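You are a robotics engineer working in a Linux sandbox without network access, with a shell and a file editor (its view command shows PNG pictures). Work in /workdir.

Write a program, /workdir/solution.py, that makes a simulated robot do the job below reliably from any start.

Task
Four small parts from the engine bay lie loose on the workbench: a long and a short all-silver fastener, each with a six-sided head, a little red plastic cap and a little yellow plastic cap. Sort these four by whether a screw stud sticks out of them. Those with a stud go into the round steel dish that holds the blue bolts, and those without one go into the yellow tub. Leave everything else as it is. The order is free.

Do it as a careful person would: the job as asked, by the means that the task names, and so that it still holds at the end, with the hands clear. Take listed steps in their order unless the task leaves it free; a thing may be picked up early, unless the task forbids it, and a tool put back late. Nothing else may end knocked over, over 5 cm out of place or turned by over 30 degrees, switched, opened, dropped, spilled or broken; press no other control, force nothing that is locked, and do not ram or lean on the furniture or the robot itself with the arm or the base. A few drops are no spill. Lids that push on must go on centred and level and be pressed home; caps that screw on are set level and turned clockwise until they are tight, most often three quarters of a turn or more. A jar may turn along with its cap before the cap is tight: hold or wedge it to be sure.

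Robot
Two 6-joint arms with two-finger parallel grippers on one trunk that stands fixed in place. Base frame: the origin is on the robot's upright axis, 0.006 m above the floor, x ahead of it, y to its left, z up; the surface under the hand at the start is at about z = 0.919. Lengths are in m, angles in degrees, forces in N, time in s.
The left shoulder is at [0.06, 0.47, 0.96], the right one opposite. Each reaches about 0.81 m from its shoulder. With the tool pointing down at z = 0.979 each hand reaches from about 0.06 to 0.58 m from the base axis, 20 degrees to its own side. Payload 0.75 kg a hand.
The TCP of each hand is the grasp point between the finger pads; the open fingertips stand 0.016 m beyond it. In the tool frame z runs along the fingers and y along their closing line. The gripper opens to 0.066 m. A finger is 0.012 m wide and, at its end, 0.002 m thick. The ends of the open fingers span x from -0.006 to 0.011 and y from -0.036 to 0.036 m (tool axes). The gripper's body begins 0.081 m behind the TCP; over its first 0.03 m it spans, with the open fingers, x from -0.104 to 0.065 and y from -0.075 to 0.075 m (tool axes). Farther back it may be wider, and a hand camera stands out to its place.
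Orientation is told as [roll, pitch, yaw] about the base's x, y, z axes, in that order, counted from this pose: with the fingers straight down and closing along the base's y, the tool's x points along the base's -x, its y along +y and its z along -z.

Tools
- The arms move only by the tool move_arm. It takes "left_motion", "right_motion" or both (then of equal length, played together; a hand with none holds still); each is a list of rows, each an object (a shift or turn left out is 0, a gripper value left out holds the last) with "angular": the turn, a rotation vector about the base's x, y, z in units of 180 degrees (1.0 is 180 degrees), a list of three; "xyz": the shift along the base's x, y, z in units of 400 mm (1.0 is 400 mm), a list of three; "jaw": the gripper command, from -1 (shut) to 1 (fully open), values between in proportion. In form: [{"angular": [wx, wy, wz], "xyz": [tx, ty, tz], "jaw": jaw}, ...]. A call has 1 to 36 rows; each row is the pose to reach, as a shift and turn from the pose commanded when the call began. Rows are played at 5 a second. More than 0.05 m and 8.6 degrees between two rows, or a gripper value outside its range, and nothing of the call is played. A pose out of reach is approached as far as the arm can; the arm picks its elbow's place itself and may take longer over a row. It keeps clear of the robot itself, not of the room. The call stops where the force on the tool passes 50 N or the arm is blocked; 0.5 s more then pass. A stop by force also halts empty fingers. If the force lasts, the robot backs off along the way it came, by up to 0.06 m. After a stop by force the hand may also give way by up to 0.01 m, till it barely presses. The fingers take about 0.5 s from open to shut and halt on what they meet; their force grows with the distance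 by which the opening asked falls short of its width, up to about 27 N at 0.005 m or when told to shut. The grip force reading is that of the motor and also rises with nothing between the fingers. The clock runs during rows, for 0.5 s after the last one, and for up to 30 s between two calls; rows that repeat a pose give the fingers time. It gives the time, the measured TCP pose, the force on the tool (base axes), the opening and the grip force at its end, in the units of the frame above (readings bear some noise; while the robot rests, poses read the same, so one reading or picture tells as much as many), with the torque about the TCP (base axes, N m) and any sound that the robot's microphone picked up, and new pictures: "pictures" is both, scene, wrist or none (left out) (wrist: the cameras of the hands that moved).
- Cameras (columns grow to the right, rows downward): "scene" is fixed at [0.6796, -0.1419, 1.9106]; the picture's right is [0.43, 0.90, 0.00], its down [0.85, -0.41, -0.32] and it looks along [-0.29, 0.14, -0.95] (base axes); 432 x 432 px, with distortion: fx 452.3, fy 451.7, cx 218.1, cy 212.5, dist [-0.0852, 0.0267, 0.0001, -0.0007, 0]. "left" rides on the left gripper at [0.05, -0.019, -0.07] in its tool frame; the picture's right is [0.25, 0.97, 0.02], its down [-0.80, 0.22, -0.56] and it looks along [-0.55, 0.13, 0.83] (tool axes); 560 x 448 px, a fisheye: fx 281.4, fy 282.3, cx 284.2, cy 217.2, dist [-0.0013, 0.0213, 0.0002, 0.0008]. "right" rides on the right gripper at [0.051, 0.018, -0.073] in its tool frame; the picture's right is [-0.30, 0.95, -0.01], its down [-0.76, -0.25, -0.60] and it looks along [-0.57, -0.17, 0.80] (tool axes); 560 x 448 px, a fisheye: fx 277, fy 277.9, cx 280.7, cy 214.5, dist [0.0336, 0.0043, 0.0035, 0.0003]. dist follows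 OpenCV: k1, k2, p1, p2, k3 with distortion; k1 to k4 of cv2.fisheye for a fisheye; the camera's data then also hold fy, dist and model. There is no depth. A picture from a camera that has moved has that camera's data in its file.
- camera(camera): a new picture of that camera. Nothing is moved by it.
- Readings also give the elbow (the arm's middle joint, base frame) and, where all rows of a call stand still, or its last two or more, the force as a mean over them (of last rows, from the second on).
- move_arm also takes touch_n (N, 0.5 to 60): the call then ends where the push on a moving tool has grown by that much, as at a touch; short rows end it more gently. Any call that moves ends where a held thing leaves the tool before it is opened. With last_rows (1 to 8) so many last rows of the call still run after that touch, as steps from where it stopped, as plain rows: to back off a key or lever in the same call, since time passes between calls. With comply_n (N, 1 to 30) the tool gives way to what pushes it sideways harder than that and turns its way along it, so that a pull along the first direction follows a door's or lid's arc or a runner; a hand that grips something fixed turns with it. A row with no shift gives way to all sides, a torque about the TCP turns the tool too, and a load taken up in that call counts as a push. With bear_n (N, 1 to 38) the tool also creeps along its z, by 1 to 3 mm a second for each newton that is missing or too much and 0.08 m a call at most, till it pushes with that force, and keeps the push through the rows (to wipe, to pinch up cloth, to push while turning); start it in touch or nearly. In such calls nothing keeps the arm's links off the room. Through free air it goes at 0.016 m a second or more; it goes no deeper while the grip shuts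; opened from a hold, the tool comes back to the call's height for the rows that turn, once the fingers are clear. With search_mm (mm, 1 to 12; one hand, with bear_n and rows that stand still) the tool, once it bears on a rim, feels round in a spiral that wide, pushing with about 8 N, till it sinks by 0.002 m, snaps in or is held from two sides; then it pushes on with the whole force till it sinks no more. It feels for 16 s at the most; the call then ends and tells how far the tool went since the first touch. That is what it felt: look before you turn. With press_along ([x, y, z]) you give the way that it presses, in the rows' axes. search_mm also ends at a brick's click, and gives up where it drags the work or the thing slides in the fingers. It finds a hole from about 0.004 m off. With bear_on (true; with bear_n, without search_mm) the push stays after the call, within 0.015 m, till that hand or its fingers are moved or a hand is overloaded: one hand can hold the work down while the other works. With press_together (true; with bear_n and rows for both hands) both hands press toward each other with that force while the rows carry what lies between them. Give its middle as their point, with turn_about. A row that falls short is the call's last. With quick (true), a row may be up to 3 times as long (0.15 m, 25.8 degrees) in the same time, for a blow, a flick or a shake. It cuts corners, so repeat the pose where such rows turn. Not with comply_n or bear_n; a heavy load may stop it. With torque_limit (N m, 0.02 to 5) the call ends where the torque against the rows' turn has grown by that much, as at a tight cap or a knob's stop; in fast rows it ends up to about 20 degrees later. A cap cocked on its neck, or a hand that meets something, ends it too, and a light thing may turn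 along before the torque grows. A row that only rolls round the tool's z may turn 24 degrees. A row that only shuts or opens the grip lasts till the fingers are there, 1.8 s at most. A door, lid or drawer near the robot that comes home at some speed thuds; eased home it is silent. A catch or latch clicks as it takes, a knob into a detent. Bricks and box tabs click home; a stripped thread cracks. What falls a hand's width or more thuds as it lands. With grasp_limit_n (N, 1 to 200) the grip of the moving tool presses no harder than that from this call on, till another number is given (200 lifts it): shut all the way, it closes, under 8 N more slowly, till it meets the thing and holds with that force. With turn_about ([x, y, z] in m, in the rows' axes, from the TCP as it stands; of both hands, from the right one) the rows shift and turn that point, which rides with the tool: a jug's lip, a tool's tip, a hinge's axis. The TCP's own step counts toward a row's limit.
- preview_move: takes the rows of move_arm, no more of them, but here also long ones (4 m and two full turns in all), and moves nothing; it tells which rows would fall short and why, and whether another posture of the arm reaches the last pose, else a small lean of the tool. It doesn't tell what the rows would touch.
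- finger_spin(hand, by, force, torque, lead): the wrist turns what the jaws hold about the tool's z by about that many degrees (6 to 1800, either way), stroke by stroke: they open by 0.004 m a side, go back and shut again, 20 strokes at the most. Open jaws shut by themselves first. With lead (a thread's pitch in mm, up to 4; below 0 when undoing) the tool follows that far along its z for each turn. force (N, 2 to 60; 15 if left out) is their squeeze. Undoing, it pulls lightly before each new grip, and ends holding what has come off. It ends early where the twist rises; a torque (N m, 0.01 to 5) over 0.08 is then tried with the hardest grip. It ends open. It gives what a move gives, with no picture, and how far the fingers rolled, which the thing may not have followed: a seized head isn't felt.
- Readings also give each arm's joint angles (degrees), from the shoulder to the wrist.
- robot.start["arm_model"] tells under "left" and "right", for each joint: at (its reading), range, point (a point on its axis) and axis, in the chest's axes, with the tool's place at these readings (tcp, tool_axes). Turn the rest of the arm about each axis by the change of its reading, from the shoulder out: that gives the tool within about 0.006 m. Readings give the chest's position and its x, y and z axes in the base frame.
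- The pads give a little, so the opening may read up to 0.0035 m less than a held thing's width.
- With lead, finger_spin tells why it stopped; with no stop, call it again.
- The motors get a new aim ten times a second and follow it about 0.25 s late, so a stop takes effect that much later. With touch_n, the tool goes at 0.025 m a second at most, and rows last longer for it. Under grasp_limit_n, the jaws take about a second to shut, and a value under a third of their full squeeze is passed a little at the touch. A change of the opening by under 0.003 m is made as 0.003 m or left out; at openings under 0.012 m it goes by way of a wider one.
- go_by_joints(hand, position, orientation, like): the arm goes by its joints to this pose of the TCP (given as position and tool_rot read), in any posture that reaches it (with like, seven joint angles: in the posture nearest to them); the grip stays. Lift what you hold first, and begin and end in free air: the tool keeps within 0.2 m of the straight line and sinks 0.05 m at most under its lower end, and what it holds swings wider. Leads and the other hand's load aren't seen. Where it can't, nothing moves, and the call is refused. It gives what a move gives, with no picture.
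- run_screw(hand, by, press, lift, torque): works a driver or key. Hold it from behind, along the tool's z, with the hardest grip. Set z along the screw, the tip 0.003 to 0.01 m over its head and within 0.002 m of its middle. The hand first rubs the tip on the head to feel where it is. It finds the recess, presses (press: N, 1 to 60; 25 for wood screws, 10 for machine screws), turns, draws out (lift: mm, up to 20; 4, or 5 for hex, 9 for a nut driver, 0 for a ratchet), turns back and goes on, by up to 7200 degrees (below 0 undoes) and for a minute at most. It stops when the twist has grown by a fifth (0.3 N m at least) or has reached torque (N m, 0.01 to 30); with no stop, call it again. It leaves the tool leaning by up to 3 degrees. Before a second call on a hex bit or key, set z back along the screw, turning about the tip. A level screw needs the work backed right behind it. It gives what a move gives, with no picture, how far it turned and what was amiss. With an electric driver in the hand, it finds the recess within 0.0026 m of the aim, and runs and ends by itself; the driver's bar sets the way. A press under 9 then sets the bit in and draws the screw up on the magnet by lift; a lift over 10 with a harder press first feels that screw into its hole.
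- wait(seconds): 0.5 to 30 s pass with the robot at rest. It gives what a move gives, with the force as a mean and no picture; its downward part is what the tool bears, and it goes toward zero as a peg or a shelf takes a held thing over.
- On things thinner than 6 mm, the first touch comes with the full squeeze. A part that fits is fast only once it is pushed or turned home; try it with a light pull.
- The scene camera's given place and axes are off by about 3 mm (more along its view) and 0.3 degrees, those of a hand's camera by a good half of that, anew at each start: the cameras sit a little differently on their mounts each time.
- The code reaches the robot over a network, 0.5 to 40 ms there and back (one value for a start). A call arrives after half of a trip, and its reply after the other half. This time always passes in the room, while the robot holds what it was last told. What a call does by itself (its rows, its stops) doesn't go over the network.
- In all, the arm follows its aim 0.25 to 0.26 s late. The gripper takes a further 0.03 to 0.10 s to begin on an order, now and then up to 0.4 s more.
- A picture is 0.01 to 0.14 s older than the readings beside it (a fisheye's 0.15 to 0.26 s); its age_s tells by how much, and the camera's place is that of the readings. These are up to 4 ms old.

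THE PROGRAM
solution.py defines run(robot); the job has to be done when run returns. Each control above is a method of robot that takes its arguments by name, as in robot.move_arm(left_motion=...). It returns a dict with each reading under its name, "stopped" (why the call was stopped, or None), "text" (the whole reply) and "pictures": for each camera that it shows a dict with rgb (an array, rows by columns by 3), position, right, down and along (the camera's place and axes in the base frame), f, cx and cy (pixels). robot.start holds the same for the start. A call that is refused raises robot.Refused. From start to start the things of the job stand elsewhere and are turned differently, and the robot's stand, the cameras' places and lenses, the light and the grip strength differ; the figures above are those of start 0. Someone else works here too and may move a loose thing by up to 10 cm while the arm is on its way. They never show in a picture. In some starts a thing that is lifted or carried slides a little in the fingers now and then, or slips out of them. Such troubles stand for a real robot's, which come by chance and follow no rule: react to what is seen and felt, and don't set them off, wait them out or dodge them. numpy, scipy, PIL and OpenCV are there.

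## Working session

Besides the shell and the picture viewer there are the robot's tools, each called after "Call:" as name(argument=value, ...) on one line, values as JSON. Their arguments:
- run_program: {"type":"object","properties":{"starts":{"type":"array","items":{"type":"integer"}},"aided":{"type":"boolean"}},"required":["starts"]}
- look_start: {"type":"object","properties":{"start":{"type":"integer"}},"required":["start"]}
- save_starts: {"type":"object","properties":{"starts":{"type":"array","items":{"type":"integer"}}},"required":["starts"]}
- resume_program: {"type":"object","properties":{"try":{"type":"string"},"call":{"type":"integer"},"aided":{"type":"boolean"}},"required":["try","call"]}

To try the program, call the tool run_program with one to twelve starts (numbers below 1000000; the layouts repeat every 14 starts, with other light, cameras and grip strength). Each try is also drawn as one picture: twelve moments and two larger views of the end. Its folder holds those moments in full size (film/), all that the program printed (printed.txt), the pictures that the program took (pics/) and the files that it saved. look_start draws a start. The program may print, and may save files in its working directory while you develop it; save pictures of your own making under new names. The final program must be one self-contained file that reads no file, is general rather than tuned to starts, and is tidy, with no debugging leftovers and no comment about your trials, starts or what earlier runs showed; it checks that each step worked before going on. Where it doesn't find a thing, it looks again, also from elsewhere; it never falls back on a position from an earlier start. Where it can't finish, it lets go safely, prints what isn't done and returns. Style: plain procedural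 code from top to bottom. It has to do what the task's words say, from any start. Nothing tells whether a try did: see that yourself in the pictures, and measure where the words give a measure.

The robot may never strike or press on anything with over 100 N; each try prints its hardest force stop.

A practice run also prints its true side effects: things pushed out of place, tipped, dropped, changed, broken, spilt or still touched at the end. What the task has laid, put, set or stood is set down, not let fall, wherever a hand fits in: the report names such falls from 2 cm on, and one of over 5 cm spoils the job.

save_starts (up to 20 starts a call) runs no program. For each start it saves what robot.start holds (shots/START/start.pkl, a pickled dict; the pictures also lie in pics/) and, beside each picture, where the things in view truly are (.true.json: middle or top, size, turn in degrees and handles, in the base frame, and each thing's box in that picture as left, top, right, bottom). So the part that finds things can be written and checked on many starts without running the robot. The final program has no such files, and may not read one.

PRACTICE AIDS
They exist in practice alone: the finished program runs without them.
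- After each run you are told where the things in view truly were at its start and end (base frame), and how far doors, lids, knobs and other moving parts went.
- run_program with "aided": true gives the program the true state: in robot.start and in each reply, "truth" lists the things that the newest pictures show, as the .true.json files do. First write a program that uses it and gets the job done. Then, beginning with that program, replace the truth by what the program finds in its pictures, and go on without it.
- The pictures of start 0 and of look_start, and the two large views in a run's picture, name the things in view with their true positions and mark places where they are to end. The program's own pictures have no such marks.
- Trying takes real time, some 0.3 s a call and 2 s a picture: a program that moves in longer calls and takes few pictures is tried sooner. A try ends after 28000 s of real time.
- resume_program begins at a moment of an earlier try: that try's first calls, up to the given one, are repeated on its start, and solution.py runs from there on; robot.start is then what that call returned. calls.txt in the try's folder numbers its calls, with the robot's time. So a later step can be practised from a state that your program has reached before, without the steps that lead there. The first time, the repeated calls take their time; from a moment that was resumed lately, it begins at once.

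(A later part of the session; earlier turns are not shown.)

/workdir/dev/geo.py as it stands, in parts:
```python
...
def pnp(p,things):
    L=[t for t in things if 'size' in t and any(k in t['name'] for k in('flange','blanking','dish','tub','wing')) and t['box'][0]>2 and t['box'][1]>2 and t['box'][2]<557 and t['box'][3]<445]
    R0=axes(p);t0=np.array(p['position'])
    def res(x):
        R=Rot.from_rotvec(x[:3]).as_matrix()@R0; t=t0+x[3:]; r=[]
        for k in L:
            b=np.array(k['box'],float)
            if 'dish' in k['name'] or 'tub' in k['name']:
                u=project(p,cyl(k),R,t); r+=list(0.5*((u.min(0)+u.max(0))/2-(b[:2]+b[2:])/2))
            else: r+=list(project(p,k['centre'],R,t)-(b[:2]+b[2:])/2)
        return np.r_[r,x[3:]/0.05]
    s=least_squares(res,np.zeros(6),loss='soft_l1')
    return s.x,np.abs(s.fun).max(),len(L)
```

View /tmp/w.png

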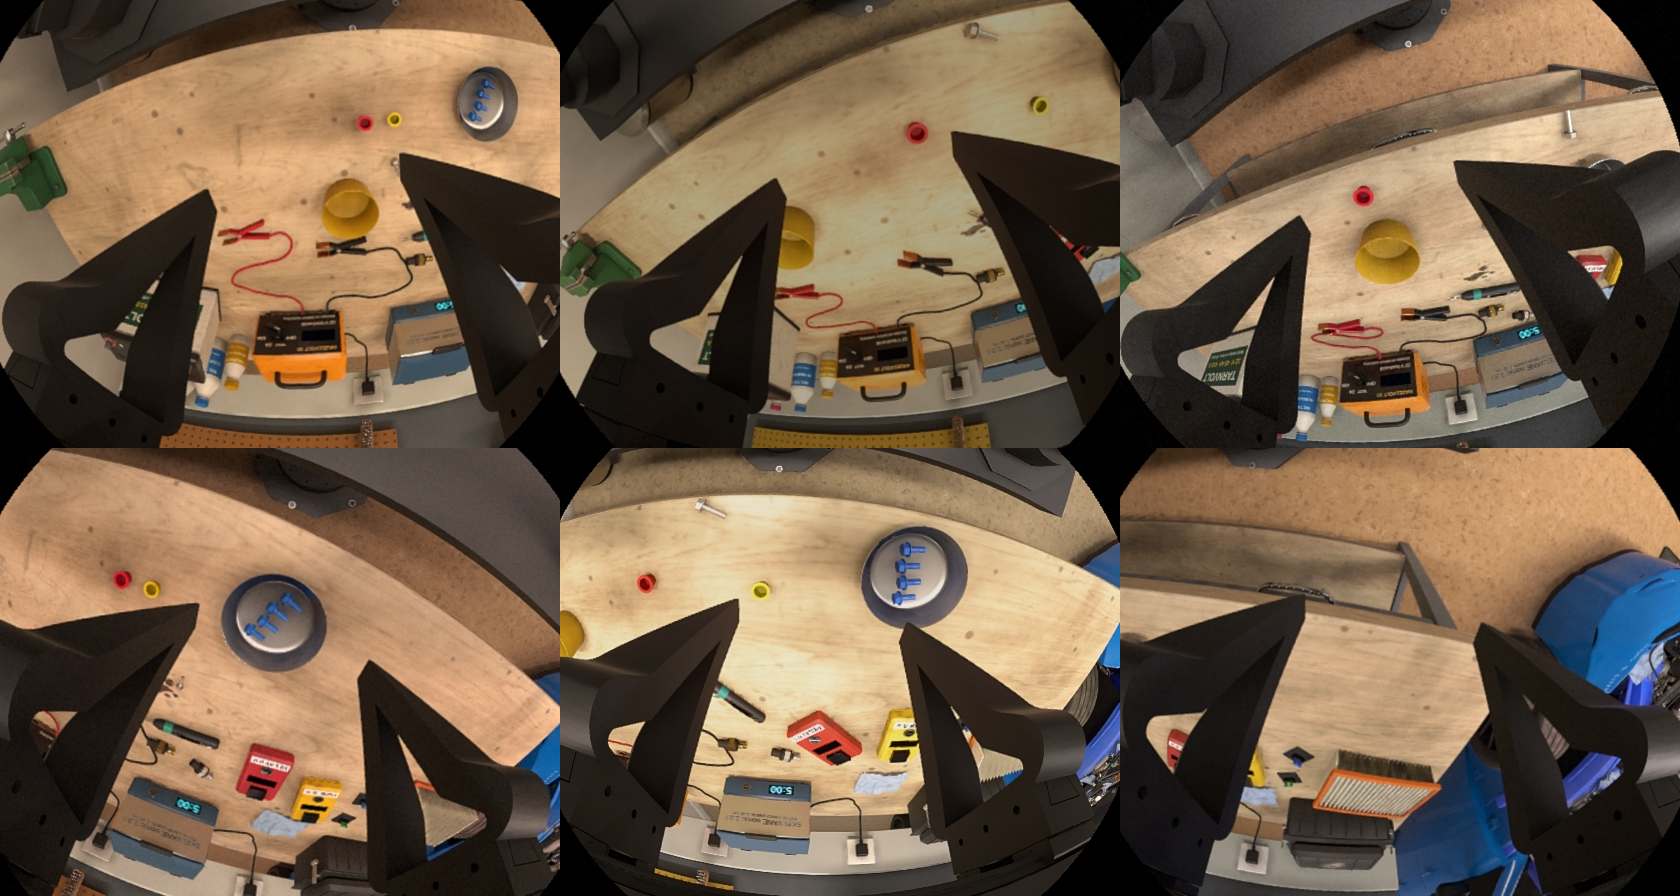

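```bash
cd /workdir/dev; sed -i "s/if 'size' in t and any/if 'size' in t and 'box' in t and any/" geo.py
python3 -c "
from geo import *
np.set_printoptions(precision=1,suppress=True)
for i in range(20):
    d=pickle.load(open(f'../shots/{i}/start.pkl','rb'))
    for c in ['left','right']:
        p=d['pictures'][c]
        x,e,n=pnp(p,json.load(open(f'../shots/{i}/pics/000_{c}.true.json'))['things'])
        tcp=np.array(d[c+'_position']); dt=Rot.from_rotvec(x[:3]).apply(tcp-p['position'])+p['position']+x[3:]-tcp
        if n>3: print(i,c,np.degrees(x[:3]),x[3:]*1000,'tcp',dt*1000,round(e,1),n)
"
```

```text
0 left [ 1.7  8.9 -1.7] [56.5  3.9 26.3] tcp [45.5  4.8 19.9] 4.5 4
0 right [-1.1  0.5 -1.8] [10.  10.6  3.3] tcp [8.8 7.7 3.3] 1.0 9
1 left [-1.3  2.5  1.7] [ -0.6 -14.9   9. ] tcp [ -4.4 -15.1   6.4] 0.6 8
1 right [ 3.3 -5.3  0.2] [-31.  -30.9 -37.9] tcp [-24.5 -26.5 -33.3] 1.4 9
2 left [-1.1  3.2 -1.9] [10.9  3.   3.4] tcp [ 6.8 -0.2  0.3] 1.2 8
2 right [-3.3 -2.1 -6.1] [ 0.2 23.8  2.4] tcp [ 1.3 14.7  4.9] 2.2 4
3 left [-2.1  2.3  1. ] [ 1.1 -9.6  6.5] tcp [ -2.2 -11.6   4.1] 1.0 8
3 right [ 1.9  3.1 -0.3] [-3.1 -8.3  0.6] tcp [-7.  -6.1 -2.6] 1.8 8
4 right [-4.7 -0.2 -5. ] [12.8 33.1  7.4] tcp [11.2 23.3  9.3] 19.0 4
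5 right [ 3.2 -1.5 -1.2] [ -9.4 -11.   -8.5] tcp [-7.8 -8.1 -8. ] 0.3 4
6 right [-0.  -2.2 -2.9] [-13.3  -4.3 -18.6] tcp [-11.2  -6.7 -16.8] 11.2 7
7 left [ 2.5 -7.1  2.3] [-45.8  -1.9 -15.2] tcp [-37.6   3.4  -7.5] 1.7 7
7 right [ 0.  -3.4  3.6] [-0.3 -9.7 -9.8] tcp [ 5.2 -6.2 -6.6] 1.6 8
8 right [-0.2 -5.2  1.7] [ -3.6  -4.1 -19.7] tcp [  3.5  -2.7 -14.6] 15.0 5
9 left [ 1.5 -2.9  2. ] [ 6.  -0.6 -8.8] tcp [ 9.   3.  -5.8] 1.0 10
9 right [-0.2 -3.5 -2. ] [-8.5  3.9 -3.2] tcp [-4.8  1.9 -0.2] 2.5 10
10 left [ 5.7 -5.4  1.6] [ -4.7 -14.6  -6.6] tcp [ 1.5 -6.1  0. ] 0.9 7
10 right [ 2.3 -2.7 -0.1] [-24.1  -5.3 -10.5] tcp [-20.7  -2.5  -8.3] 1.2 6
11 left [ 0.3 -1.4 -0.9] [ 2.5 -0.4  1.9] tcp [ 4.6 -0.8  3.2] 0.4 4
11 right [-2.1 -3.4  1.3] [ -6.   -4.  -11.4] tcp [-1.6 -5.5 -8. ] 0.7 5
12 right [-0.1 -3.3  0.5] [-0.5  5.8 -1.5] tcp [3.5 6.1 1.5] 6.6 8
13 left [-3.5 -4.1  2.5] [-5.8 11.8 -6.9] tcp [-1.3  9.7 -4.1] 0.6 6
13 right [-1.4 -2.4  1.7] [ -9.8   9.4 -11.6] tcp [-6.4  9.3 -9.1] 9.9 7
14 left [ 3.4  7.8 -0.1] [43.3 -9.  31.6] tcp [32.6 -4.3 25.7] 8.0 4
14 right [ 0.8 -1.1 -2.3] [ 6.6 -0.6 -9.5] tcp [ 7.4 -1.4 -8.9] 2.9 9
15 left [-2.7 -0.9  1.3] [-18.3 -12.   -1.5] tcp [-17.4 -14.3  -1.5] 13.4 8
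15 right [ 1.9 -2.2 -0.6] [-16.4 -18.1 -16.8] tcp [-13.8 -16.1 -15.4] 0.8 8
16 left [-0.8  2.9 -2.2] [11.6  4.   4.7] tcp [8.2 1.3 2.4] 1.9 8
16 right [-0.4  1.8 -3.5] [24.2 -0.   9.8] tcp [20.7 -3.6  8.3] 2.7 6
17 left [-0.7  1.   1.1] [ -5.2 -14.3  -3.4] tcp [ -6.7 -14.1  -4.4] 5.6 7
17 right [ 2.2  2.5 -0.3] [-4.9 -8.1  0.5] tcp [-8.1 -5.6 -2.3] 1.2 8
18 right [-2.7 -3.  -4.2] [-0.1 21.9 -3.3] tcp [ 2.  14.7  0.5] 0.4 5
19 right [ 2.5 -2.4 -1.8] [ -7.3  -4.  -16.3] tcp [ -4.9  -2.6 -15. ] 11.8 6
```

```bash
cd /workdir; cat > dev/base.py <<'E'
import numpy as np, cv2, pickle, time
from scipy.spatial.transform import Rotation as Rot
np.set_printoptions(precision=1,suppress=True,linewidth=200)
DOWN=np.diag([-1.,1,-1])
LOG=[]
def pose(r,h): return np.array(r[h+'_position']),Rot.from_euler('xyz',r[h+'_tool_rot'],degrees=True).as_matrix()@DOWN
S={}
def init(robot):
    S['r']=robot.start
    for h in('left','right'): S[h]=pose(robot.start,h)
def go(robot,h,p,R,jaw=None,step=0.03,hold=1,**kw):
    p0,R0=S[h]; d=np.array(p)-p0; w=Rot.from_matrix(R@R0.T).as_rotvec()
    n=int(max(1,np.ceil(np.linalg.norm(d)/step),np.ceil(np.degrees(np.linalg.norm(w))/7)))
    rows=[{'xyz':list(d*min(1,(i+1)/n)/0.4),'angular':list(w*min(1,(i+1)/n)/np.pi)} for i in range(n+hold)]
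    if jaw is not None:
        for r in rows: r['jaw']=jaw
    r=robot.move_arm(**{h+'_motion':rows},**kw); S['r']=r; S[h]=(np.array(p,float),R)
    q,Q=pose(r,h)
    print(h,'cmd',np.array(p)*1000,'err',(q-p)*1000,np.degrees(Rot.from_matrix(Q@R.T).as_rotvec()),'F',r[h+'_ft_force'],'gap',r[h+'_finger_gap'],r['stopped'],r['clock'])
    return r
def snap(robot,c,tag=''):
    r=robot.camera(camera=c); LOG.append(dict(tag=tag,cam=c,reply=r,last={k:v for k,v in S['r'].items() if k!='pictures'})); return r
def save(): pickle.dump(LOG,open('log.pkl','wb'))
def orient(h,p,tilt=0,spin=0):
    sh=np.array([0.06,0.47 if h=='left' else -0.47]); a=np.arctan2(p[1]-sh[1],p[0]-sh[0])
    return Rot.from_euler('ZYZ',[a,-np.radians(tilt),np.radians(spin)]).as_matrix()@DOWN
def need_tilt(h,p):
    sh=np.array([0.06,0.47 if h=='left' else -0.47,0.96])
    for t in range(0,60):
        if np.linalg.norm(p-0.2*orient(h,p,t)[:,2]-sh)<0.585: return t
    return 60
E
cat dev/base.py > solution.py; cat >> solution.py <<'E'
def run(robot):
    init(robot)
    print(type(robot.start['truth']), str(robot.start['truth'])[:400])
    tr=robot.start['truth']
    T={t['name']:t for t in (tr if isinstance(tr,list) else tr['things'])}
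    r=snap(robot,'scene'); print(r.keys(), r['text'][:600])
    c=np.array(T['flange bolt']['centre'])
    R=orient('right',c)
    for z in (0.18,0.12,0.08,0.05):
        r=go(robot,'right',c+[0,0,z],R)
        snap(robot,'right',z)
    print(r['text'])
    for d in ([2,0,0],[4,0,0],[6,0,0],[4,0,0],[2,0,0],[0,0,0],[0,2,0],[0,4,0],[0,6,0],[0,4,0],[0,2,0],[0,0,0],[0,0,2],[0,0,4],[0,0,6],[0,0,8],[0,0,10],[0,0,8],[0,0,6],[0,0,4],[0,0,2],[0,0,0]):
        go(robot,'right',c+[0,0,0.05]+np.array(d)/1000,R)
        if max(d) in(0,6,10): snap(robot,'right','step')
    go(robot,'right',c+[0,0,0.12],R)
    for j in (0.6,0.2,-0.2,-0.6,-1):
        go(robot,'right',c+[0,0,0.12],R,jaw=j,hold=3); snap(robot,'right','jaw')
    for n in ('long flange bolt','yellow blanking cap'):
        c=np.array(T[n]['centre']); R=orient('left',c)
        for z in (0.15,0.08,0.045):
            go(robot,'left',c+[0,0,z],R); snap(robot,'left',z)
        go(robot,'left',c+[0,0,0.15],R)
    c=np.array(T['yellow bolt tub']['centre']); go(robot,'left',c+[0,0,0.1],orient('left',c)); snap(robot,'left','tub')
    c=np.array(T['steel bolt dish']['centre']); go(robot,'right',c+[0,0,0.08],orient('right',c,10),jaw=1); snap(robot,'right','dish')
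    snap(robot,'scene')
    go(robot,'left',[0.36,0.2,1.22],orient('left',[0.36,0.2],20))
    p=np.array([0.42,0.08,1.05])
    go(robot,'right',[0.4,-0.1,1.08],orient('right',p,30))
    go(robot,'right',p,orient('right',p,85),jaw=-0.3)
    snap(robot,'scene','fingers'); snap(robot,'left','fingers')
    go(robot,'left',[0.40,0.12,1.14],orient('left',[0.4,0.12],0)); snap(robot,'left','fingers')
    go(robot,'left',[0.36,0.2,1.14],orient('left',[0.36,0.2],0)); snap(robot,'left','fingers')
    go(robot,'right',p,orient('right',p,85,80),jaw=-0.3); snap(robot,'left','fingers'); snap(robot,'scene','fingers')
    print(robot.preview_move(right_motion=[{'xyz':[1,1,0]}])['text'])
    save()
E
```

```text
(no output)
```

Call:
run_program(starts=[0], aided=true)

```text
start 0: the program ran to its end; ended at 61 s after 82 calls; force stops 0; side effects: none; picture: runs/002_start0/film.png
truly, at the start (base frame, m): long flange bolt middle [0.37, 0.033, 0.926], turned 169.0 degrees; steel bolt dish middle [0.532, -0.192, 0.938], turned 70.0 degrees; flange bolt middle [0.426, -0.174, 0.924], turned -126.0 degrees; red blanking cap middle [0.508, -0.072, 0.927], turned 155.0 degrees; yellow bolt tub middle [0.449, 0.266, 0.948], turned -120.0 degrees; yellow blanking cap middle [0.401, 0.107, 0.926], turned 99.0 degrees; blue wing bolt middle [0.497, -0.181, 0.931], turned 70.0 degrees; blue wing bolt middle [0.519, -0.193, 0.931], turned 70.0 degrees; blue wing bolt middle [0.543, -0.198, 0.931], turned 70.0 degrees; blue wing bolt middle [0.564, -0.21, 0.931], turned 70.0 degrees; relay tester key middle [0.629, 0.224, 0.951], slid to -0.0 (shut 0.0, open 0.002); brake fluid test pen middle [0.619, 0.029, 0.93], turned -89.0 degrees
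truly, at the end (base frame, m): long flange bolt middle [0.37, 0.033, 0.926], turned 169.0 degrees; steel bolt dish middle [0.532, -0.192, 0.938], turned 70.0 degrees; flange bolt middle [0.426, -0.174, 0.924], turned -126.0 degrees; red blanking cap middle [0.508, -0.072, 0.927], turned 155.0 degrees; yellow bolt tub middle [0.449, 0.266, 0.948], turned -120.0 degrees; yellow blanking cap middle [0.401, 0.107, 0.926], turned 99.0 degrees; brake fluid test pen middle [0.619, 0.029, 0.93], turned -89.0 degrees; test pen key middle [0.617, 0.094, 0.94], slid to -0.0 (shut 0.0, open 0.002); blue wing bolt middle [0.497, -0.181, 0.931], turned 70.0 degrees; blue wing bolt middle [0.519, -0.193, 0.931], turned 70.0 degrees; blue wing bolt middle [0.543, -0.198, 0.931], turned 70.0 degrees; relay tester key middle [0.629, 0.224, 0.951], slid to -0.0 (shut 0.0, open 0.002); blue wing bolt middle [0.564, -0.21, 0.931], turned 70.0 degrees; brass hose union middle [0.701, 0.034, 0.932], turned -107.0 degrees; relay tester middle [0.663, 0.217, 0.94], turned -101.0 degrees; black charger clamp middle [0.676, -0.172, 0.928], turned -101.0 degrees
truly, parts that move: relay tester key slides from 0 (shut) to 2 (open) mm: -0 at the start, -0 to -0 on the way, -0 at the end; test pen key slides from 0 (shut) to 2 (open) mm: -0 at the start, -0 to -0 on the way, -0 at the end; fuse tester key slides from 0 (shut) to 2 (open) mm: -0 at the start, -0 to -0 on the way, -0 at the end
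 -7.3] gap 0.066 None 27.3
right cmd [ 426. -174. 1044.] err [ -0.4  -2.9 -10.4] [-0.2  2.  -0.2] F [-3.4, -3.2, -7.1] gap 0.053 None 28.8
right cmd [ 426. -174. 1044.] err [ -0.4  -2.9 -10.4] [-0.2  2.  -0.2] F [1.1, -0.2, -3.6] gap 0.04 None 30.4
right cmd [ 426. -174. 1044.] err [ -0.4  -2.9 -10.4] [-0.2  2.  -0.2] F [-0.3, 0.9, -3.0] gap 0.026 None 31.9
right cmd [ 426. -174. 1044.] err [ -0.4  -2.9 -10.4] [-0.2  2.  -0.2] F [0.3, 0.4, -4.1] gap 0.013 None 33.4
right cmd [ 426. -174. 1044.] err [ -0.4  -2.9 -10.4] [-0.2  2.  -0.2] F [1.2, -0.3, -3.4] gap 0.0 None 35.0
left cmd [ 370.   33. 1076.] err [-23.9  20.3  16.6] [-0.2  0.6 10.3] F [-9.1, 12.8, -6.9] gap 0.066 None 37.1
left cmd [ 370.   33. 1006.] err [-22.1  18.1  -0.6] [ 1.7  1.7 10.3] F [17.0, -25.8, 6.2] gap 0.066 None 38.5
left cmd [370.  33. 971.] err [-24.   20.4  -0. ] [ 1.7  1.7 10.3] F [15.1, -22.8, 3.8] gap 0.066 None 39.6
left cmd [ 370.   33. 1076.] err [-23.7  22.3  19.1] [-0.2  0.7 10.2] F [-5.3, 7.8, -2.0] gap 0.066 None 41.3
left cmd [ 401.  107. 1076.] err [-20.2  17.8   2.8] [ 1.2  1.8 10.2] F [19.0, -21.8, 10.9] gap 0.066 None 42.7
left cmd [ 401.  107. 1006.] err [-22.3  19.7   2.1] [ 1.1  1.8 10.3] F [16.2, -16.8, 4.9] gap 0.066 None 44.1
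left cmd [401. 107. 971.] err [-22.8  19.3   8.7] [ 0.8  1.5 10.3] F [12.7, -12.8, 3.2] gap 0.066 None 45.2
left cmd [ 401.  107. 1076.] err [-21.9  20.1  18.2] [-0.4  0.6 10. ] F [-15.8, 15.6, -12.6] gap 0.066 None 46.8
left cmd [ 449.  266. 1048.] err [-18.8  18.1   8.6] [ 0.4  2.  10.1] F [18.7, -8.8, 5.8] gap 0.066 None 48.7
right cmd [ 532. -192. 1018.] err [-5.4 -1.9 -0.2] [0.4 0.9 0.4] F [-8.4, -5.0, -0.4] gap 0.066 None 50.2
left cmd [ 360.  200. 1220.] err [-15.8  17.8  11. ] [-2.   4.2  9.3] F [-1.5, 1.2, -8.5] gap 0.066 None 52.4
right cmd [ 400. -100. 1080.] err [  4.   -0.5 -11.5] [-1.   2.3 -0. ] F [14.3, 14.1, 5.2] gap 0.066 None 54.3
right cmd [ 420.   80. 1050.] err [ -7.5 -55.   12.3] [-13.3   8.9   1.2] F [0.6, -2.9, 3.7] gap 0.023 None 56.4
left cmd [ 400.  120. 1140.] err [-24.8  28.   26.1] [-1.5 -0.5 10.5] F [-13.3, 14.9, -15.6] gap 0.066 None 58.0
left cmd [ 360.  200. 1140.] err [-22.6  20.7  17.2] [-0.4  0.7 10.5] F [13.9, -13.4, 13.3] gap 0.066 None 59.3
right cmd [ 420.   80. 1050.] err [ -6.5 -55.   11.5] [ 26.1  62.3 -16.5] F [0.8, -2.4, 2.6] gap 0.023 None 60.6
right hand would fall short: row 1 (row 1: the arm is stretched; short by 0.404 m and 0.0 degrees; no clear posture reaches the last pose from here)
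```

```bash
cd /workdir; ls runs/002_start0 runs/002_start0/pics | head -30; head -64 runs/002_start0/printed.txt | cut -c1-420; head -5 runs/002_start0/calls.txt | cut -c1-300
```

```text
runs/002_start0:
calls.txt
film
film.png
log.pkl
pics
printed.txt
solution.py

runs/002_start0/pics:
000_left.json
000_left.png
000_right.json
000_right.png
000_scene.json
000_scene.png
001_scene.json
001_scene.png
003_right.json
003_right.png
005_right.json
005_right.png
007_right.json
007_right.png
010_right.json
010_right.png
014_right.json
014_right.png
019_right.json
019_right.png
<class 'list'> [{'name': 'long flange bolt', 'centre': [0.37, 0.033, 0.926], 'size': [0.04, 0.019, 0.019], 'yaw': 169.0, 'tilt': 9, 'foot_top_z': [0.913, 0.939]}, {'name': 'steel bolt dish', 'centre': [0.532, -0.192, 0.938], 'size': [0.149, 0.146, 0.038], 'yaw': 70.0, 'tilt': 0, 'foot_top_z': [0.919, 0.957]}, {'name': 'flange bolt', 'centre': [0.426, -0.174, 0.924], 'size': [0.025, 0.014, 0.014], 'yaw': -126.0, 
dict_keys(['stopped', 'text', 'taken', 'truth', 'pictures']) taken
right cmd [ 426. -174. 1104.] err [-5.4 -1.2  1.2] [ 0.5  0.9 -0.4] F [-17.1, -12.9, -10.0] gap 0.066 None 2.2
right cmd [ 426. -174. 1044.] err [ -1.8  -0.9 -12.1] [-0.5  2.2 -0.4] F [19.8, 15.5, 6.0] gap 0.066 None 3.5
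right cmd [ 426. -174. 1004.] err [ -1.9  -1.7 -11.7] [-0.4  2.2 -0.4] F [17.9, 13.9, 2.9] gap 0.066 None 4.6
right cmd [ 426. -174.  974.] err [-2.1 -2.  -6.3] [-0.   1.8 -0.3] F [12.0, 10.7, 3.3] gap 0.066 None 5.6
clock: 5.6
left_position: [0.2601, 0.1306, 1.1644]
left_tool_rot: [0.6, 0.3, 0.0]
left_ft_force: [0.3, 0.9, -0.3]
left_moment: [-0.01, 0.12, -0.04]
left_finger_gap: 0.066
left_grip_force: 0.1
left_joint angles: [59.5, 12.6, 0.0, 52.9, 0.0, 115.2, 59.5]
left_elbow: [0.123, 0.3641, 1.24]
right_position: [0.4239, -0.176, 0.9677]
right_tool_rot: [1.1, 1.4, 38.7]
right_ft_force: [12.0, 10.7, 3.3]
right_moment: [-0.25, 0.25, 0.0]
right_finger_gap: 0.066
right_grip_force: 0.1
right_joint angles: [38.5, 23.8, 0.0, 74.4, 1.1, 83.2, -0.3]
right_elbow: [0.197, -0.3608, 1.2099]
right joints allow a turn about the tool's z of: [170.0, -170.0]
chest position: [-0.0, -0.0001, 0.9599]
chest axes: [[1.0, 0.0, 0.0], [0.0, 1.0, 0.0], [0.0, 0.0, 1.0]]
right cmd [ 428. -174.  974.] err [-3.7 -2.5 -6.5] [ 0.   1.7 -0.4] F [5.0, 4.6, -0.6] gap 0.066 None 6.5
right cmd [ 430. -174.  974.] err [-4.2 -3.9 -5.9] [ 0.1  1.6 -0.4] F [-7.4, -3.7, -5.5] gap 0.066 None 7.4
right cmd [ 432. -174.  974.] err [-4.2 -4.  -3.3] [ 0.4  1.3 -0.4] F [-9.3, -6.3, -5.7] gap 0.066 None 8.3
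right cmd [ 430. -174.  974.] err [-2.2 -4.  -3.3] [ 0.4  1.3 -0.4] F [-2.2, -1.7, -2.4] gap 0.066 None 9.3
right cmd [ 428. -174.  974.] err [-1.2 -4.6 -5.4] [ 0.1  1.6 -0.3] F [11.0, 8.4, 4.2] gap 0.066 None 10.2
right cmd [ 426. -174.  974.] err [-1.2 -4.  -7.4] [-0.   1.8 -0.3] F [13.2, 9.5, 4.0] gap 0.066 None 11.1
right cmd [ 426. -172.  974.] err [-2.  -4.8 -7.4] [-0.   1.8 -0.3] F [6.5, 4.8, 0.1] gap 0.066 None 12.1
right cmd [ 426. -170.  974.] err [-2.3 -6.1 -6.7] [-0.   1.6 -0.3] F [-5.6, -5.9, -5.7] gap 0.066 None 13.0
right cmd [ 426. -168.  974.] err [-1.6 -5.9 -4. ] [ 0.2  1.3 -0.3] F [-8.1, -6.9, -6.0] gap 0.066 None 13.9
right cmd [ 426. -170.  974.] err [-1.6 -3.9 -4. ] [ 0.2  1.3 -0.3] F [3.4, 3.2, -0.6] gap 0.066 None 14.8
right cmd [ 426. -172.  974.] err [-1.5 -2.  -4. ] [ 0.2  1.3 -0.3] F [6.0, 5.6, 0.9] gap 0.066 None 15.8
right cmd [ 426. -174.  974.] err [-2.4 -1.8 -7.2] [-0.   1.6 -0.3] F [12.0, 10.3, 2.9] gap 0.066 None 16.7
right cmd [ 426. -174.  976.] err [-2.7 -2.2 -9.1] [-0.   1.8 -0.3] F [4.2, 4.3, -2.8] gap 0.066 None 17.6
right cmd [ 426. -174.  978.] err [ -3.1  -3.7 -11. ] [-0.3  2.1 -0.4] F [-0.4, -0.6, -5.8] gap 0.066 None 18.5
right cmd [ 426. -174.  980.] err [ -2.7  -4.  -11.2] [-0.3  2.2 -0.4] F [-1.9, -0.4, -7.0] gap 0.066 None 19.5
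right cmd [ 426. -174.  982.] err [ -2.9  -4.1 -12.2] [-0.3  2.2 -0.4] F [-0.7, -0.5, -6.3] gap 0.066 None 20.4
right cmd [ 426. -174.  984.] err [ -3.2  -4.4 -13.8] [-0.5  2.3 -0.4] F [1.5, 1.8, -7.2] gap 0.066 None 21.3
right cmd [ 426. -174.  982.] err [ -3.2  -4.4 -11.8] [-0.5  2.3 -0.4] F [2.8, 3.1, -5.5] gap 0.066 None 22.2
right cmd [ 426. -174.  980.] err [-2.1 -3.7 -9.7] [-0.2  2.  -0.4] F [8.9, 8.1, 0.0] gap 0.066 None 23.2
right cmd [ 426. -174.  978.] err [-1.6 -3.4 -8.5] [-0.1  1.9 -0.4] F [13.3, 12.1, 3.3] gap 0.066 None 24.1
right cmd [ 426. -174.  976.] err [-1.7 -3.5 -8.1] [-0.1  1.9 -0.4] F [13.3, 10.9, 3.6] gap 0.066 None 25.0
right cmd [ 426. -174.  974.] err [-1.5 -3.4 -7.9] [-0.   1.8 -0.4] F [11.7, 9.0, 1.6] gap 0.066 None 25.9
right cmd [ 426. -174. 1044.] err [  0.   -2.8 -12.7] [-0.2  2.  -0.2] F [-2.3, -2.8, -7.3] gap 0.066 None 27.3
right cmd [ 426. -174. 1044.] err [ -0.4  -2.9 -10.4] [-0.2  2.  -0.2] F [-3.4, -3.2, -7.1] gap 0.053 None 28.8
right cmd [ 426. -174. 1044.] err [ -0.4  -2.9 -10.4] [-0.2  2.  -0.2] F [1.1, -0.2, -3.6] gap 0.04 None 30.4
right cmd [ 426. -174. 1044.] err [ -0.4  -2.9 -10.4] [-0.2  2.  -0.2] F [-0.3, 0.9, -3.0] gap 0.026 None 31.9
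right cmd [ 426. -174. 1044.] err [ -0.4  -2.9 -10.4] [-0.2  2.  -0.2] F [0.3, 0.4, -4.1] gap 0.013 None 33.4
right cmd [ 426. -174. 1044.] err [ -0.4  -2.9 -10.4] [-0.2  2.  -0.2] F [1.2, -0.3, -3.4] gap 0.0 None 35.0
left cmd [ 370.   33. 1076.] err [-23.9  20.3  16.6] [-0.2  0.6 10.3] F [-9.1, 12.8, -6.9] gap 0.066 None 37.1
left cmd [ 370.   33. 1006.] err [-22.1  18.1  -0.6] [ 1.7  1.7 10.3] F [17.0, -25.8, 6.2] gap 0.066 None 38.5
left cmd [370.  33. 971.] err [-24.   20.4  -0. ] [ 1.7  1.7 10.3] F [15.1, -22.8, 3.8] gap 0.066 None 39.6
left cmd [ 370.   33. 1076.] err [-23.7  22.3  19.1] [-0.2  0.7 10.2] F [-5.3, 7.8, -2.0] gap 0.066 None 41.3
left cmd [ 401.  107. 1076.] err [-20.2  17.8   2.8] [ 1.2  1.8 10.2] F [19.0, -21.8, 10.9] gap 0.066 None 42.7
left cmd [ 401.  107. 1006.] err [-22.3  19.7   2.1] [ 1.1  1.8 10.3] F [16.2, -16.8, 4.9] gap 0.066 None 44.1
left cmd [401. 107. 971.] err [-22.8  19.3   8.7] [ 0.8  1.5 10.3] F [12.7, -12.8, 3.2] gap 0.066 None 45.2
left cmd [ 401.  107. 1076.] err [-21.9  20.1  18.2] [-0.4  0.6 10. ] F [-15.8, 15.6, -12.6] gap 0.066 None 46.8
left cmd [ 449.  266. 1048.] err [-18.8  18.1   8.6] [ 0.4  2.  10.1] F [18.7, -8.8, 5.8] gap 0.066 None 48.7
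right cmd [ 532. -192. 1018.] err [-5.4 -1.9 -0.2] [0.4 0.9 0.4] F [-8.4, -5.0, -0.4] gap 0.066 None 50.2
1 0.0 s camera
2 2.2 s move_arm
3 2.2 s camera
4 3.5 s move_arm
5 3.5 s camera
```

```bash
cd /workdir; cat > dev/mont.py <<'E'
import sys,pickle,cv2,numpy as np
def mont(ims,cols,path):
    h=max(i.shape[0] for i in ims); w=max(i.shape[1] for i in ims)
    ims=[cv2.copyMakeBorder(i if i.ndim==3 else cv2.cvtColor(i,cv2.COLOR_GRAY2RGB),0,h-i.shape[0],0,w-i.shape[1],0) for i in ims]
    while len(ims)%cols: ims.append(ims[0]*0)
    cv2.imwrite(path,np.vstack([np.hstack(ims[i:i+cols]) for i in range(0,len(ims),cols)])[...,::-1])
if __name__=='__main__':
    L=pickle.load(open(sys.argv[1]+'/log.pkl','rb'))
    mont([L[int(i)]['reply']['pictures'][L[int(i)]['cam']]['rgb'] for i in sys.argv[2:]],3,'/tmp/v.png')
E
python3 -c "
import pickle
L=pickle.load(open('runs/002_start0/log.pkl','rb'))
print([(i,l['cam'][0],l['tag']) for i,l in enumerate(L)])"
python3 dev/mont.py runs/002_start0 1 3 4 17 19 23 24 25 15
```

```text
[(0, 's', ''), (1, 'r', 0.18), (2, 'r', 0.12), (3, 'r', 0.08), (4, 'r', 0.05), (5, 'r', 'step'), (6, 'r', 'step'), (7, 'r', 'step'), (8, 'r', 'step'), (9, 'r', 'step'), (10, 'r', 'step'), (11, 'r', 'step'), (12, 'r', 'step'), (13, 'r', 'jaw'), (14, 'r', 'jaw'), (15, 'r', 'jaw'), (16, 'r', 'jaw'), (17, 'r', 'jaw'), (18, 'l', 0.15), (19, 'l', 0.08), (20, 'l', 0.045), (21, 'l', 0.15), (22, 'l', 0.08), (23, 'l', 0.045), (24, 'l', 'tub'), (25, 'r', 'dish'), (26, 's', ''), (27, 's', 'fingers'), (28, 'l', 'fingers'), (29, 'l', 'fingers'), (30, 'l', 'fingers'), (31, 'l', 'fingers'), (32, 's', 'fingers')]
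```

View /tmp/v.png

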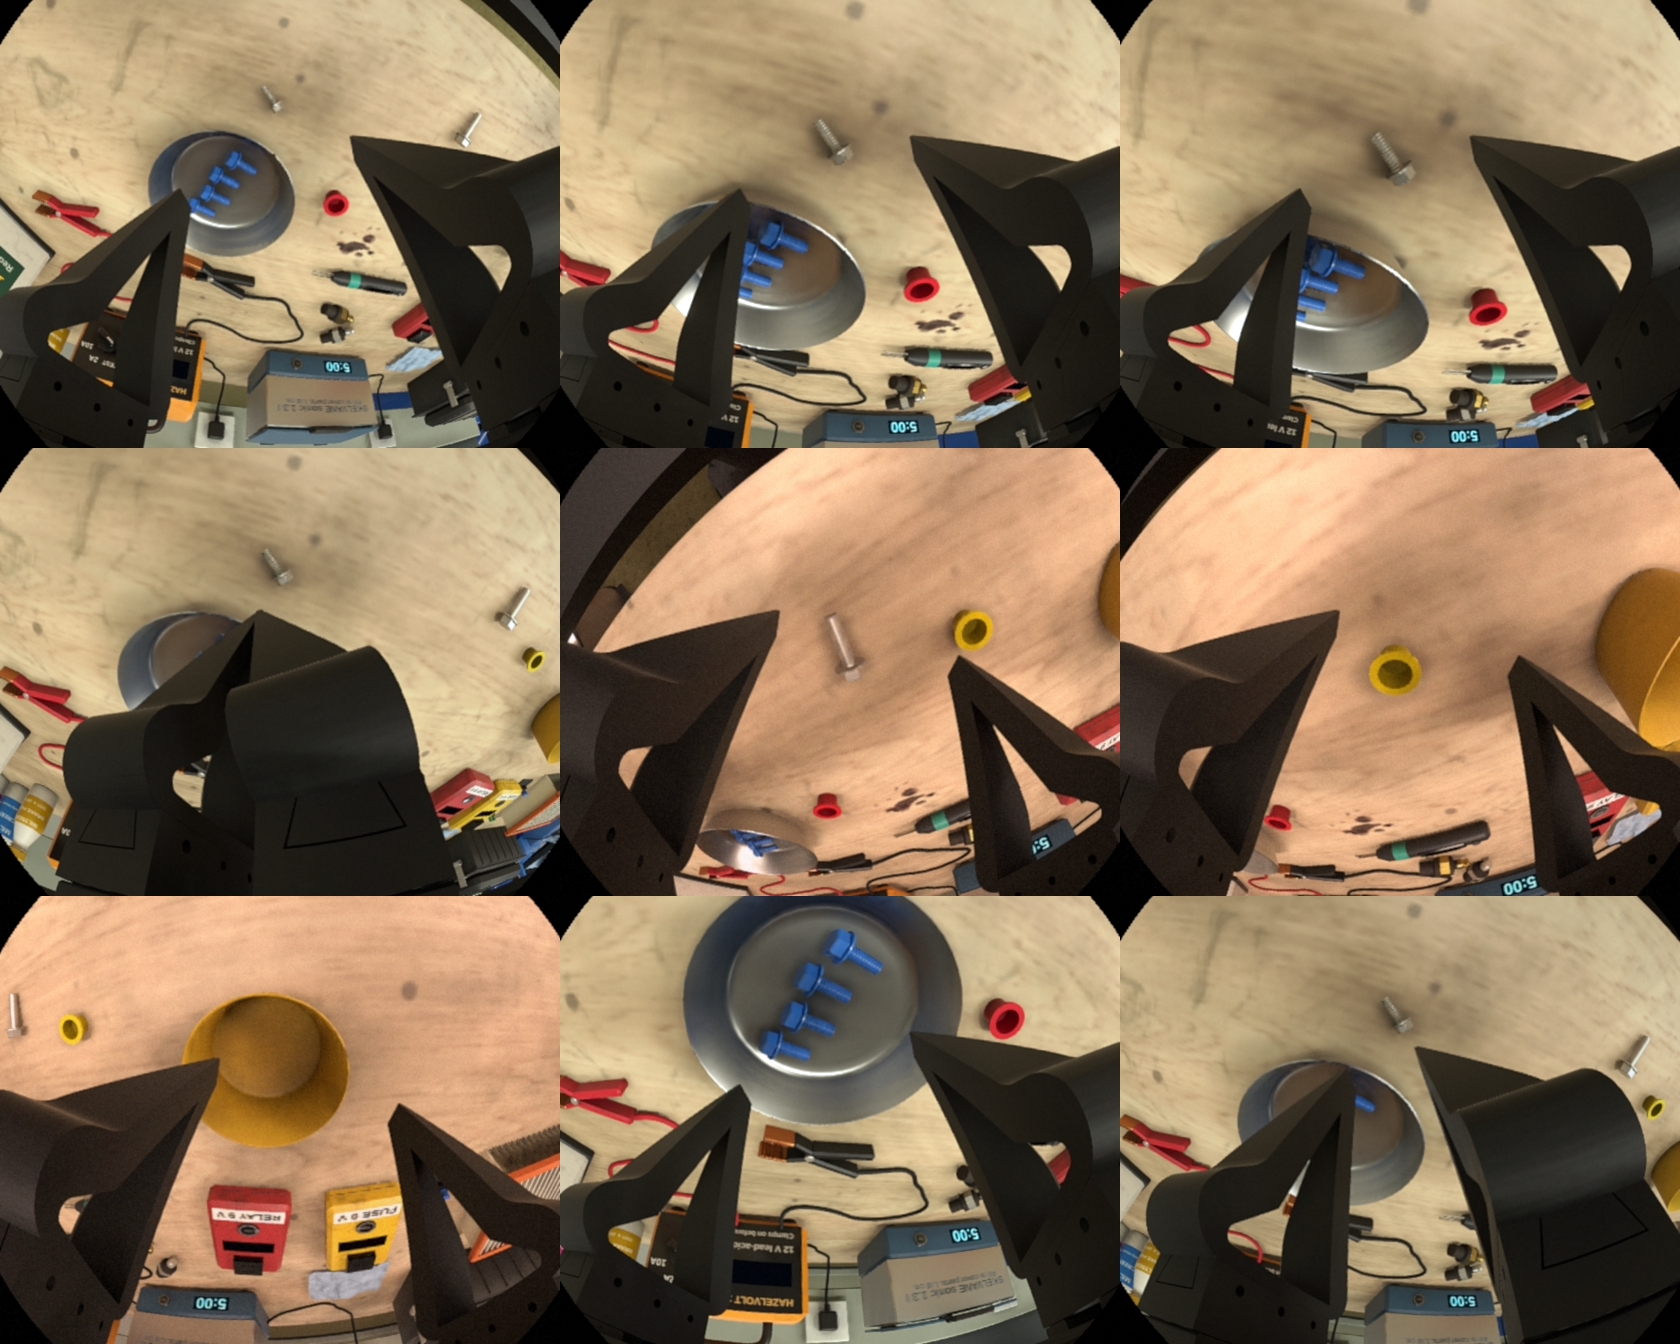

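```bash
cd /workdir; python3 dev/mont.py runs/002_start0 27 28 29 30 31 32
```

```text
(no output)
```

View /tmp/v.png

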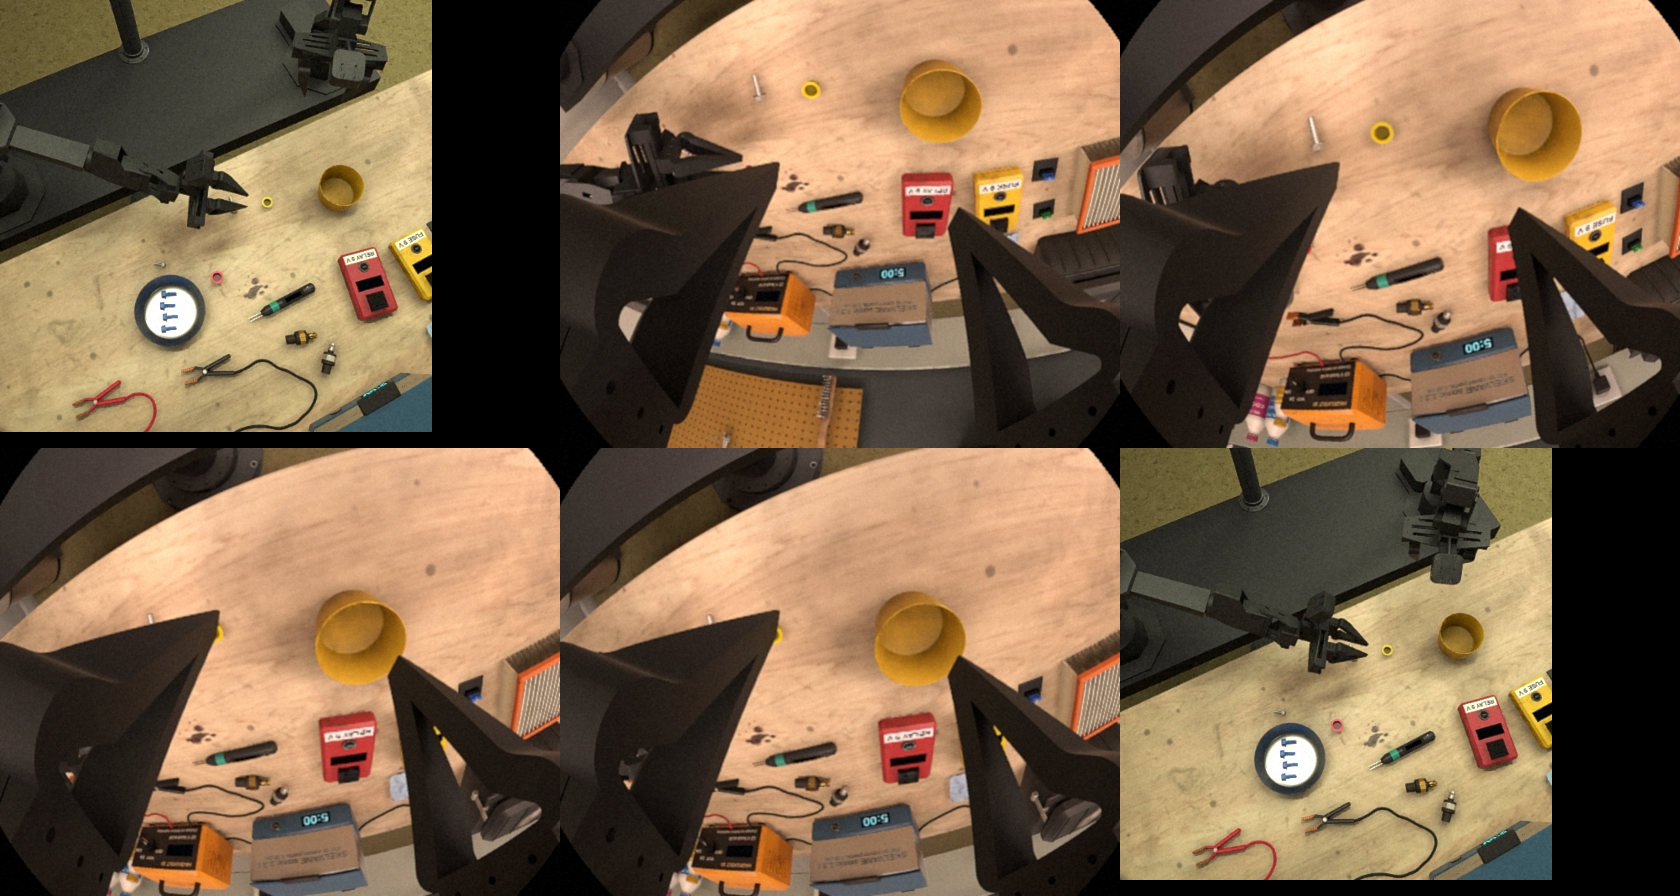

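```bash
cd /workdir; python3 - <<'E'
s=open('dev/base.py').read()
s=s.replace("""    return r
def snap""","""    ex=[l for l in r['text'].split('\\n') if not l.startswith(('left_','right_','clock','chest','left joints','right joints'))]
    if ex: print('   !!',ex,[k for k in r if not k.startswith(('left_','right_'))])
    MOVES.append(dict(h=h,p=np.array(p),R=R,kw=kw,r={k:v for k,v in r.items() if k not in('pictures','truth')}))
    return r
def snap""").replace("LOG=[]","LOG=[];MOVES=[];QUIET=[0]").replace("def save(): pickle.dump(LOG,open('log.pkl','wb'))","def save(): pickle.dump(LOG,open('log.pkl','wb')); pickle.dump(MOVES,open('moves.pkl','wb'))").replace("    print(h,'cmd'","    if not QUIET[0]: print(h,'cmd'")
open('dev/base.py','w').write(s)
E
cat dev/base.py > solution.py; cat >> solution.py <<'E'
def run(robot):
    init(robot)
    T={t['name']:t for t in robot.start['truth']}
    H=T['steel bolt dish']['foot_top_z'][0]
    QUIET[0]=1
    go(robot,'left',[0.28,0.45,H+0.25],orient('left',[0.28,0.45]))
    go(robot,'right',[0.28,-0.45,H+0.25],orient('right',[0.28,-0.45]))
    snap(robot,'scene')
    rng=np.random.default_rng(0)
    for c,t in (([0.33,-0.25,H+0.11],0),([0.42,-0.1,H+0.11],10),([0.52,-0.03,H+0.11],30)):
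        c=np.array(c); R=orient('right',c,t,rng.uniform(-60,60))
        for k in range(30):
            go(robot,'right',c+rng.normal(size=3)*(0.003,0.008,0.015)[k%3]*np.array([1,1,0.8]),Rot.from_rotvec(rng.normal(size=3)*0.02).as_matrix()@R,hold=k%2*2)
            if k%4==0: snap(robot,'right','rand')
    p=np.array([0.40,0.10,H+0.11])
    go(robot,'right',[0.35,0.0,H+0.13],orient('right',p,50),jaw=-0.3)
    go(robot,'right',p,orient('right',p,70))
    for sp in (0,90):
        go(robot,'right',p,orient('right',p,70,sp))
        snap(robot,'scene','fingers')
        for l in ([0.40,0.16,H+0.24],[0.42,0.14,H+0.22]):
            go(robot,'left',l,orient('left',l,20,-60)); snap(robot,'left','fingers')
        go(robot,'left',[0.3,0.35,H+0.25],orient('left',[0.3,0.35]))
    QUIET[0]=0
    go(robot,'right',[0.35,0.0,H+0.13],orient('right',p,40))
    c=np.array([0.34,-0.1,H+0.05]); R=orient('right',c)
    go(robot,'right',c+[0,0,0.06],R)
    go(robot,'right',c,R); snap(robot,'right','touch')
    for z in range(2,46,2):
        r=go(robot,'right',c-[0,0,z/1000],R)
        if z%6==0: snap(robot,'right','touch')
    go(robot,'right',c+[0,0,0.04],R)
    go(robot,'right',c,R)
    r=go(robot,'right',c-[0,0,0.05],R,step=0.003,touch_n=4); snap(robot,'right','touch')
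    print(r['text'])
    go(robot,'right',c,R)
    save()
E
```

```text
(no output)
```

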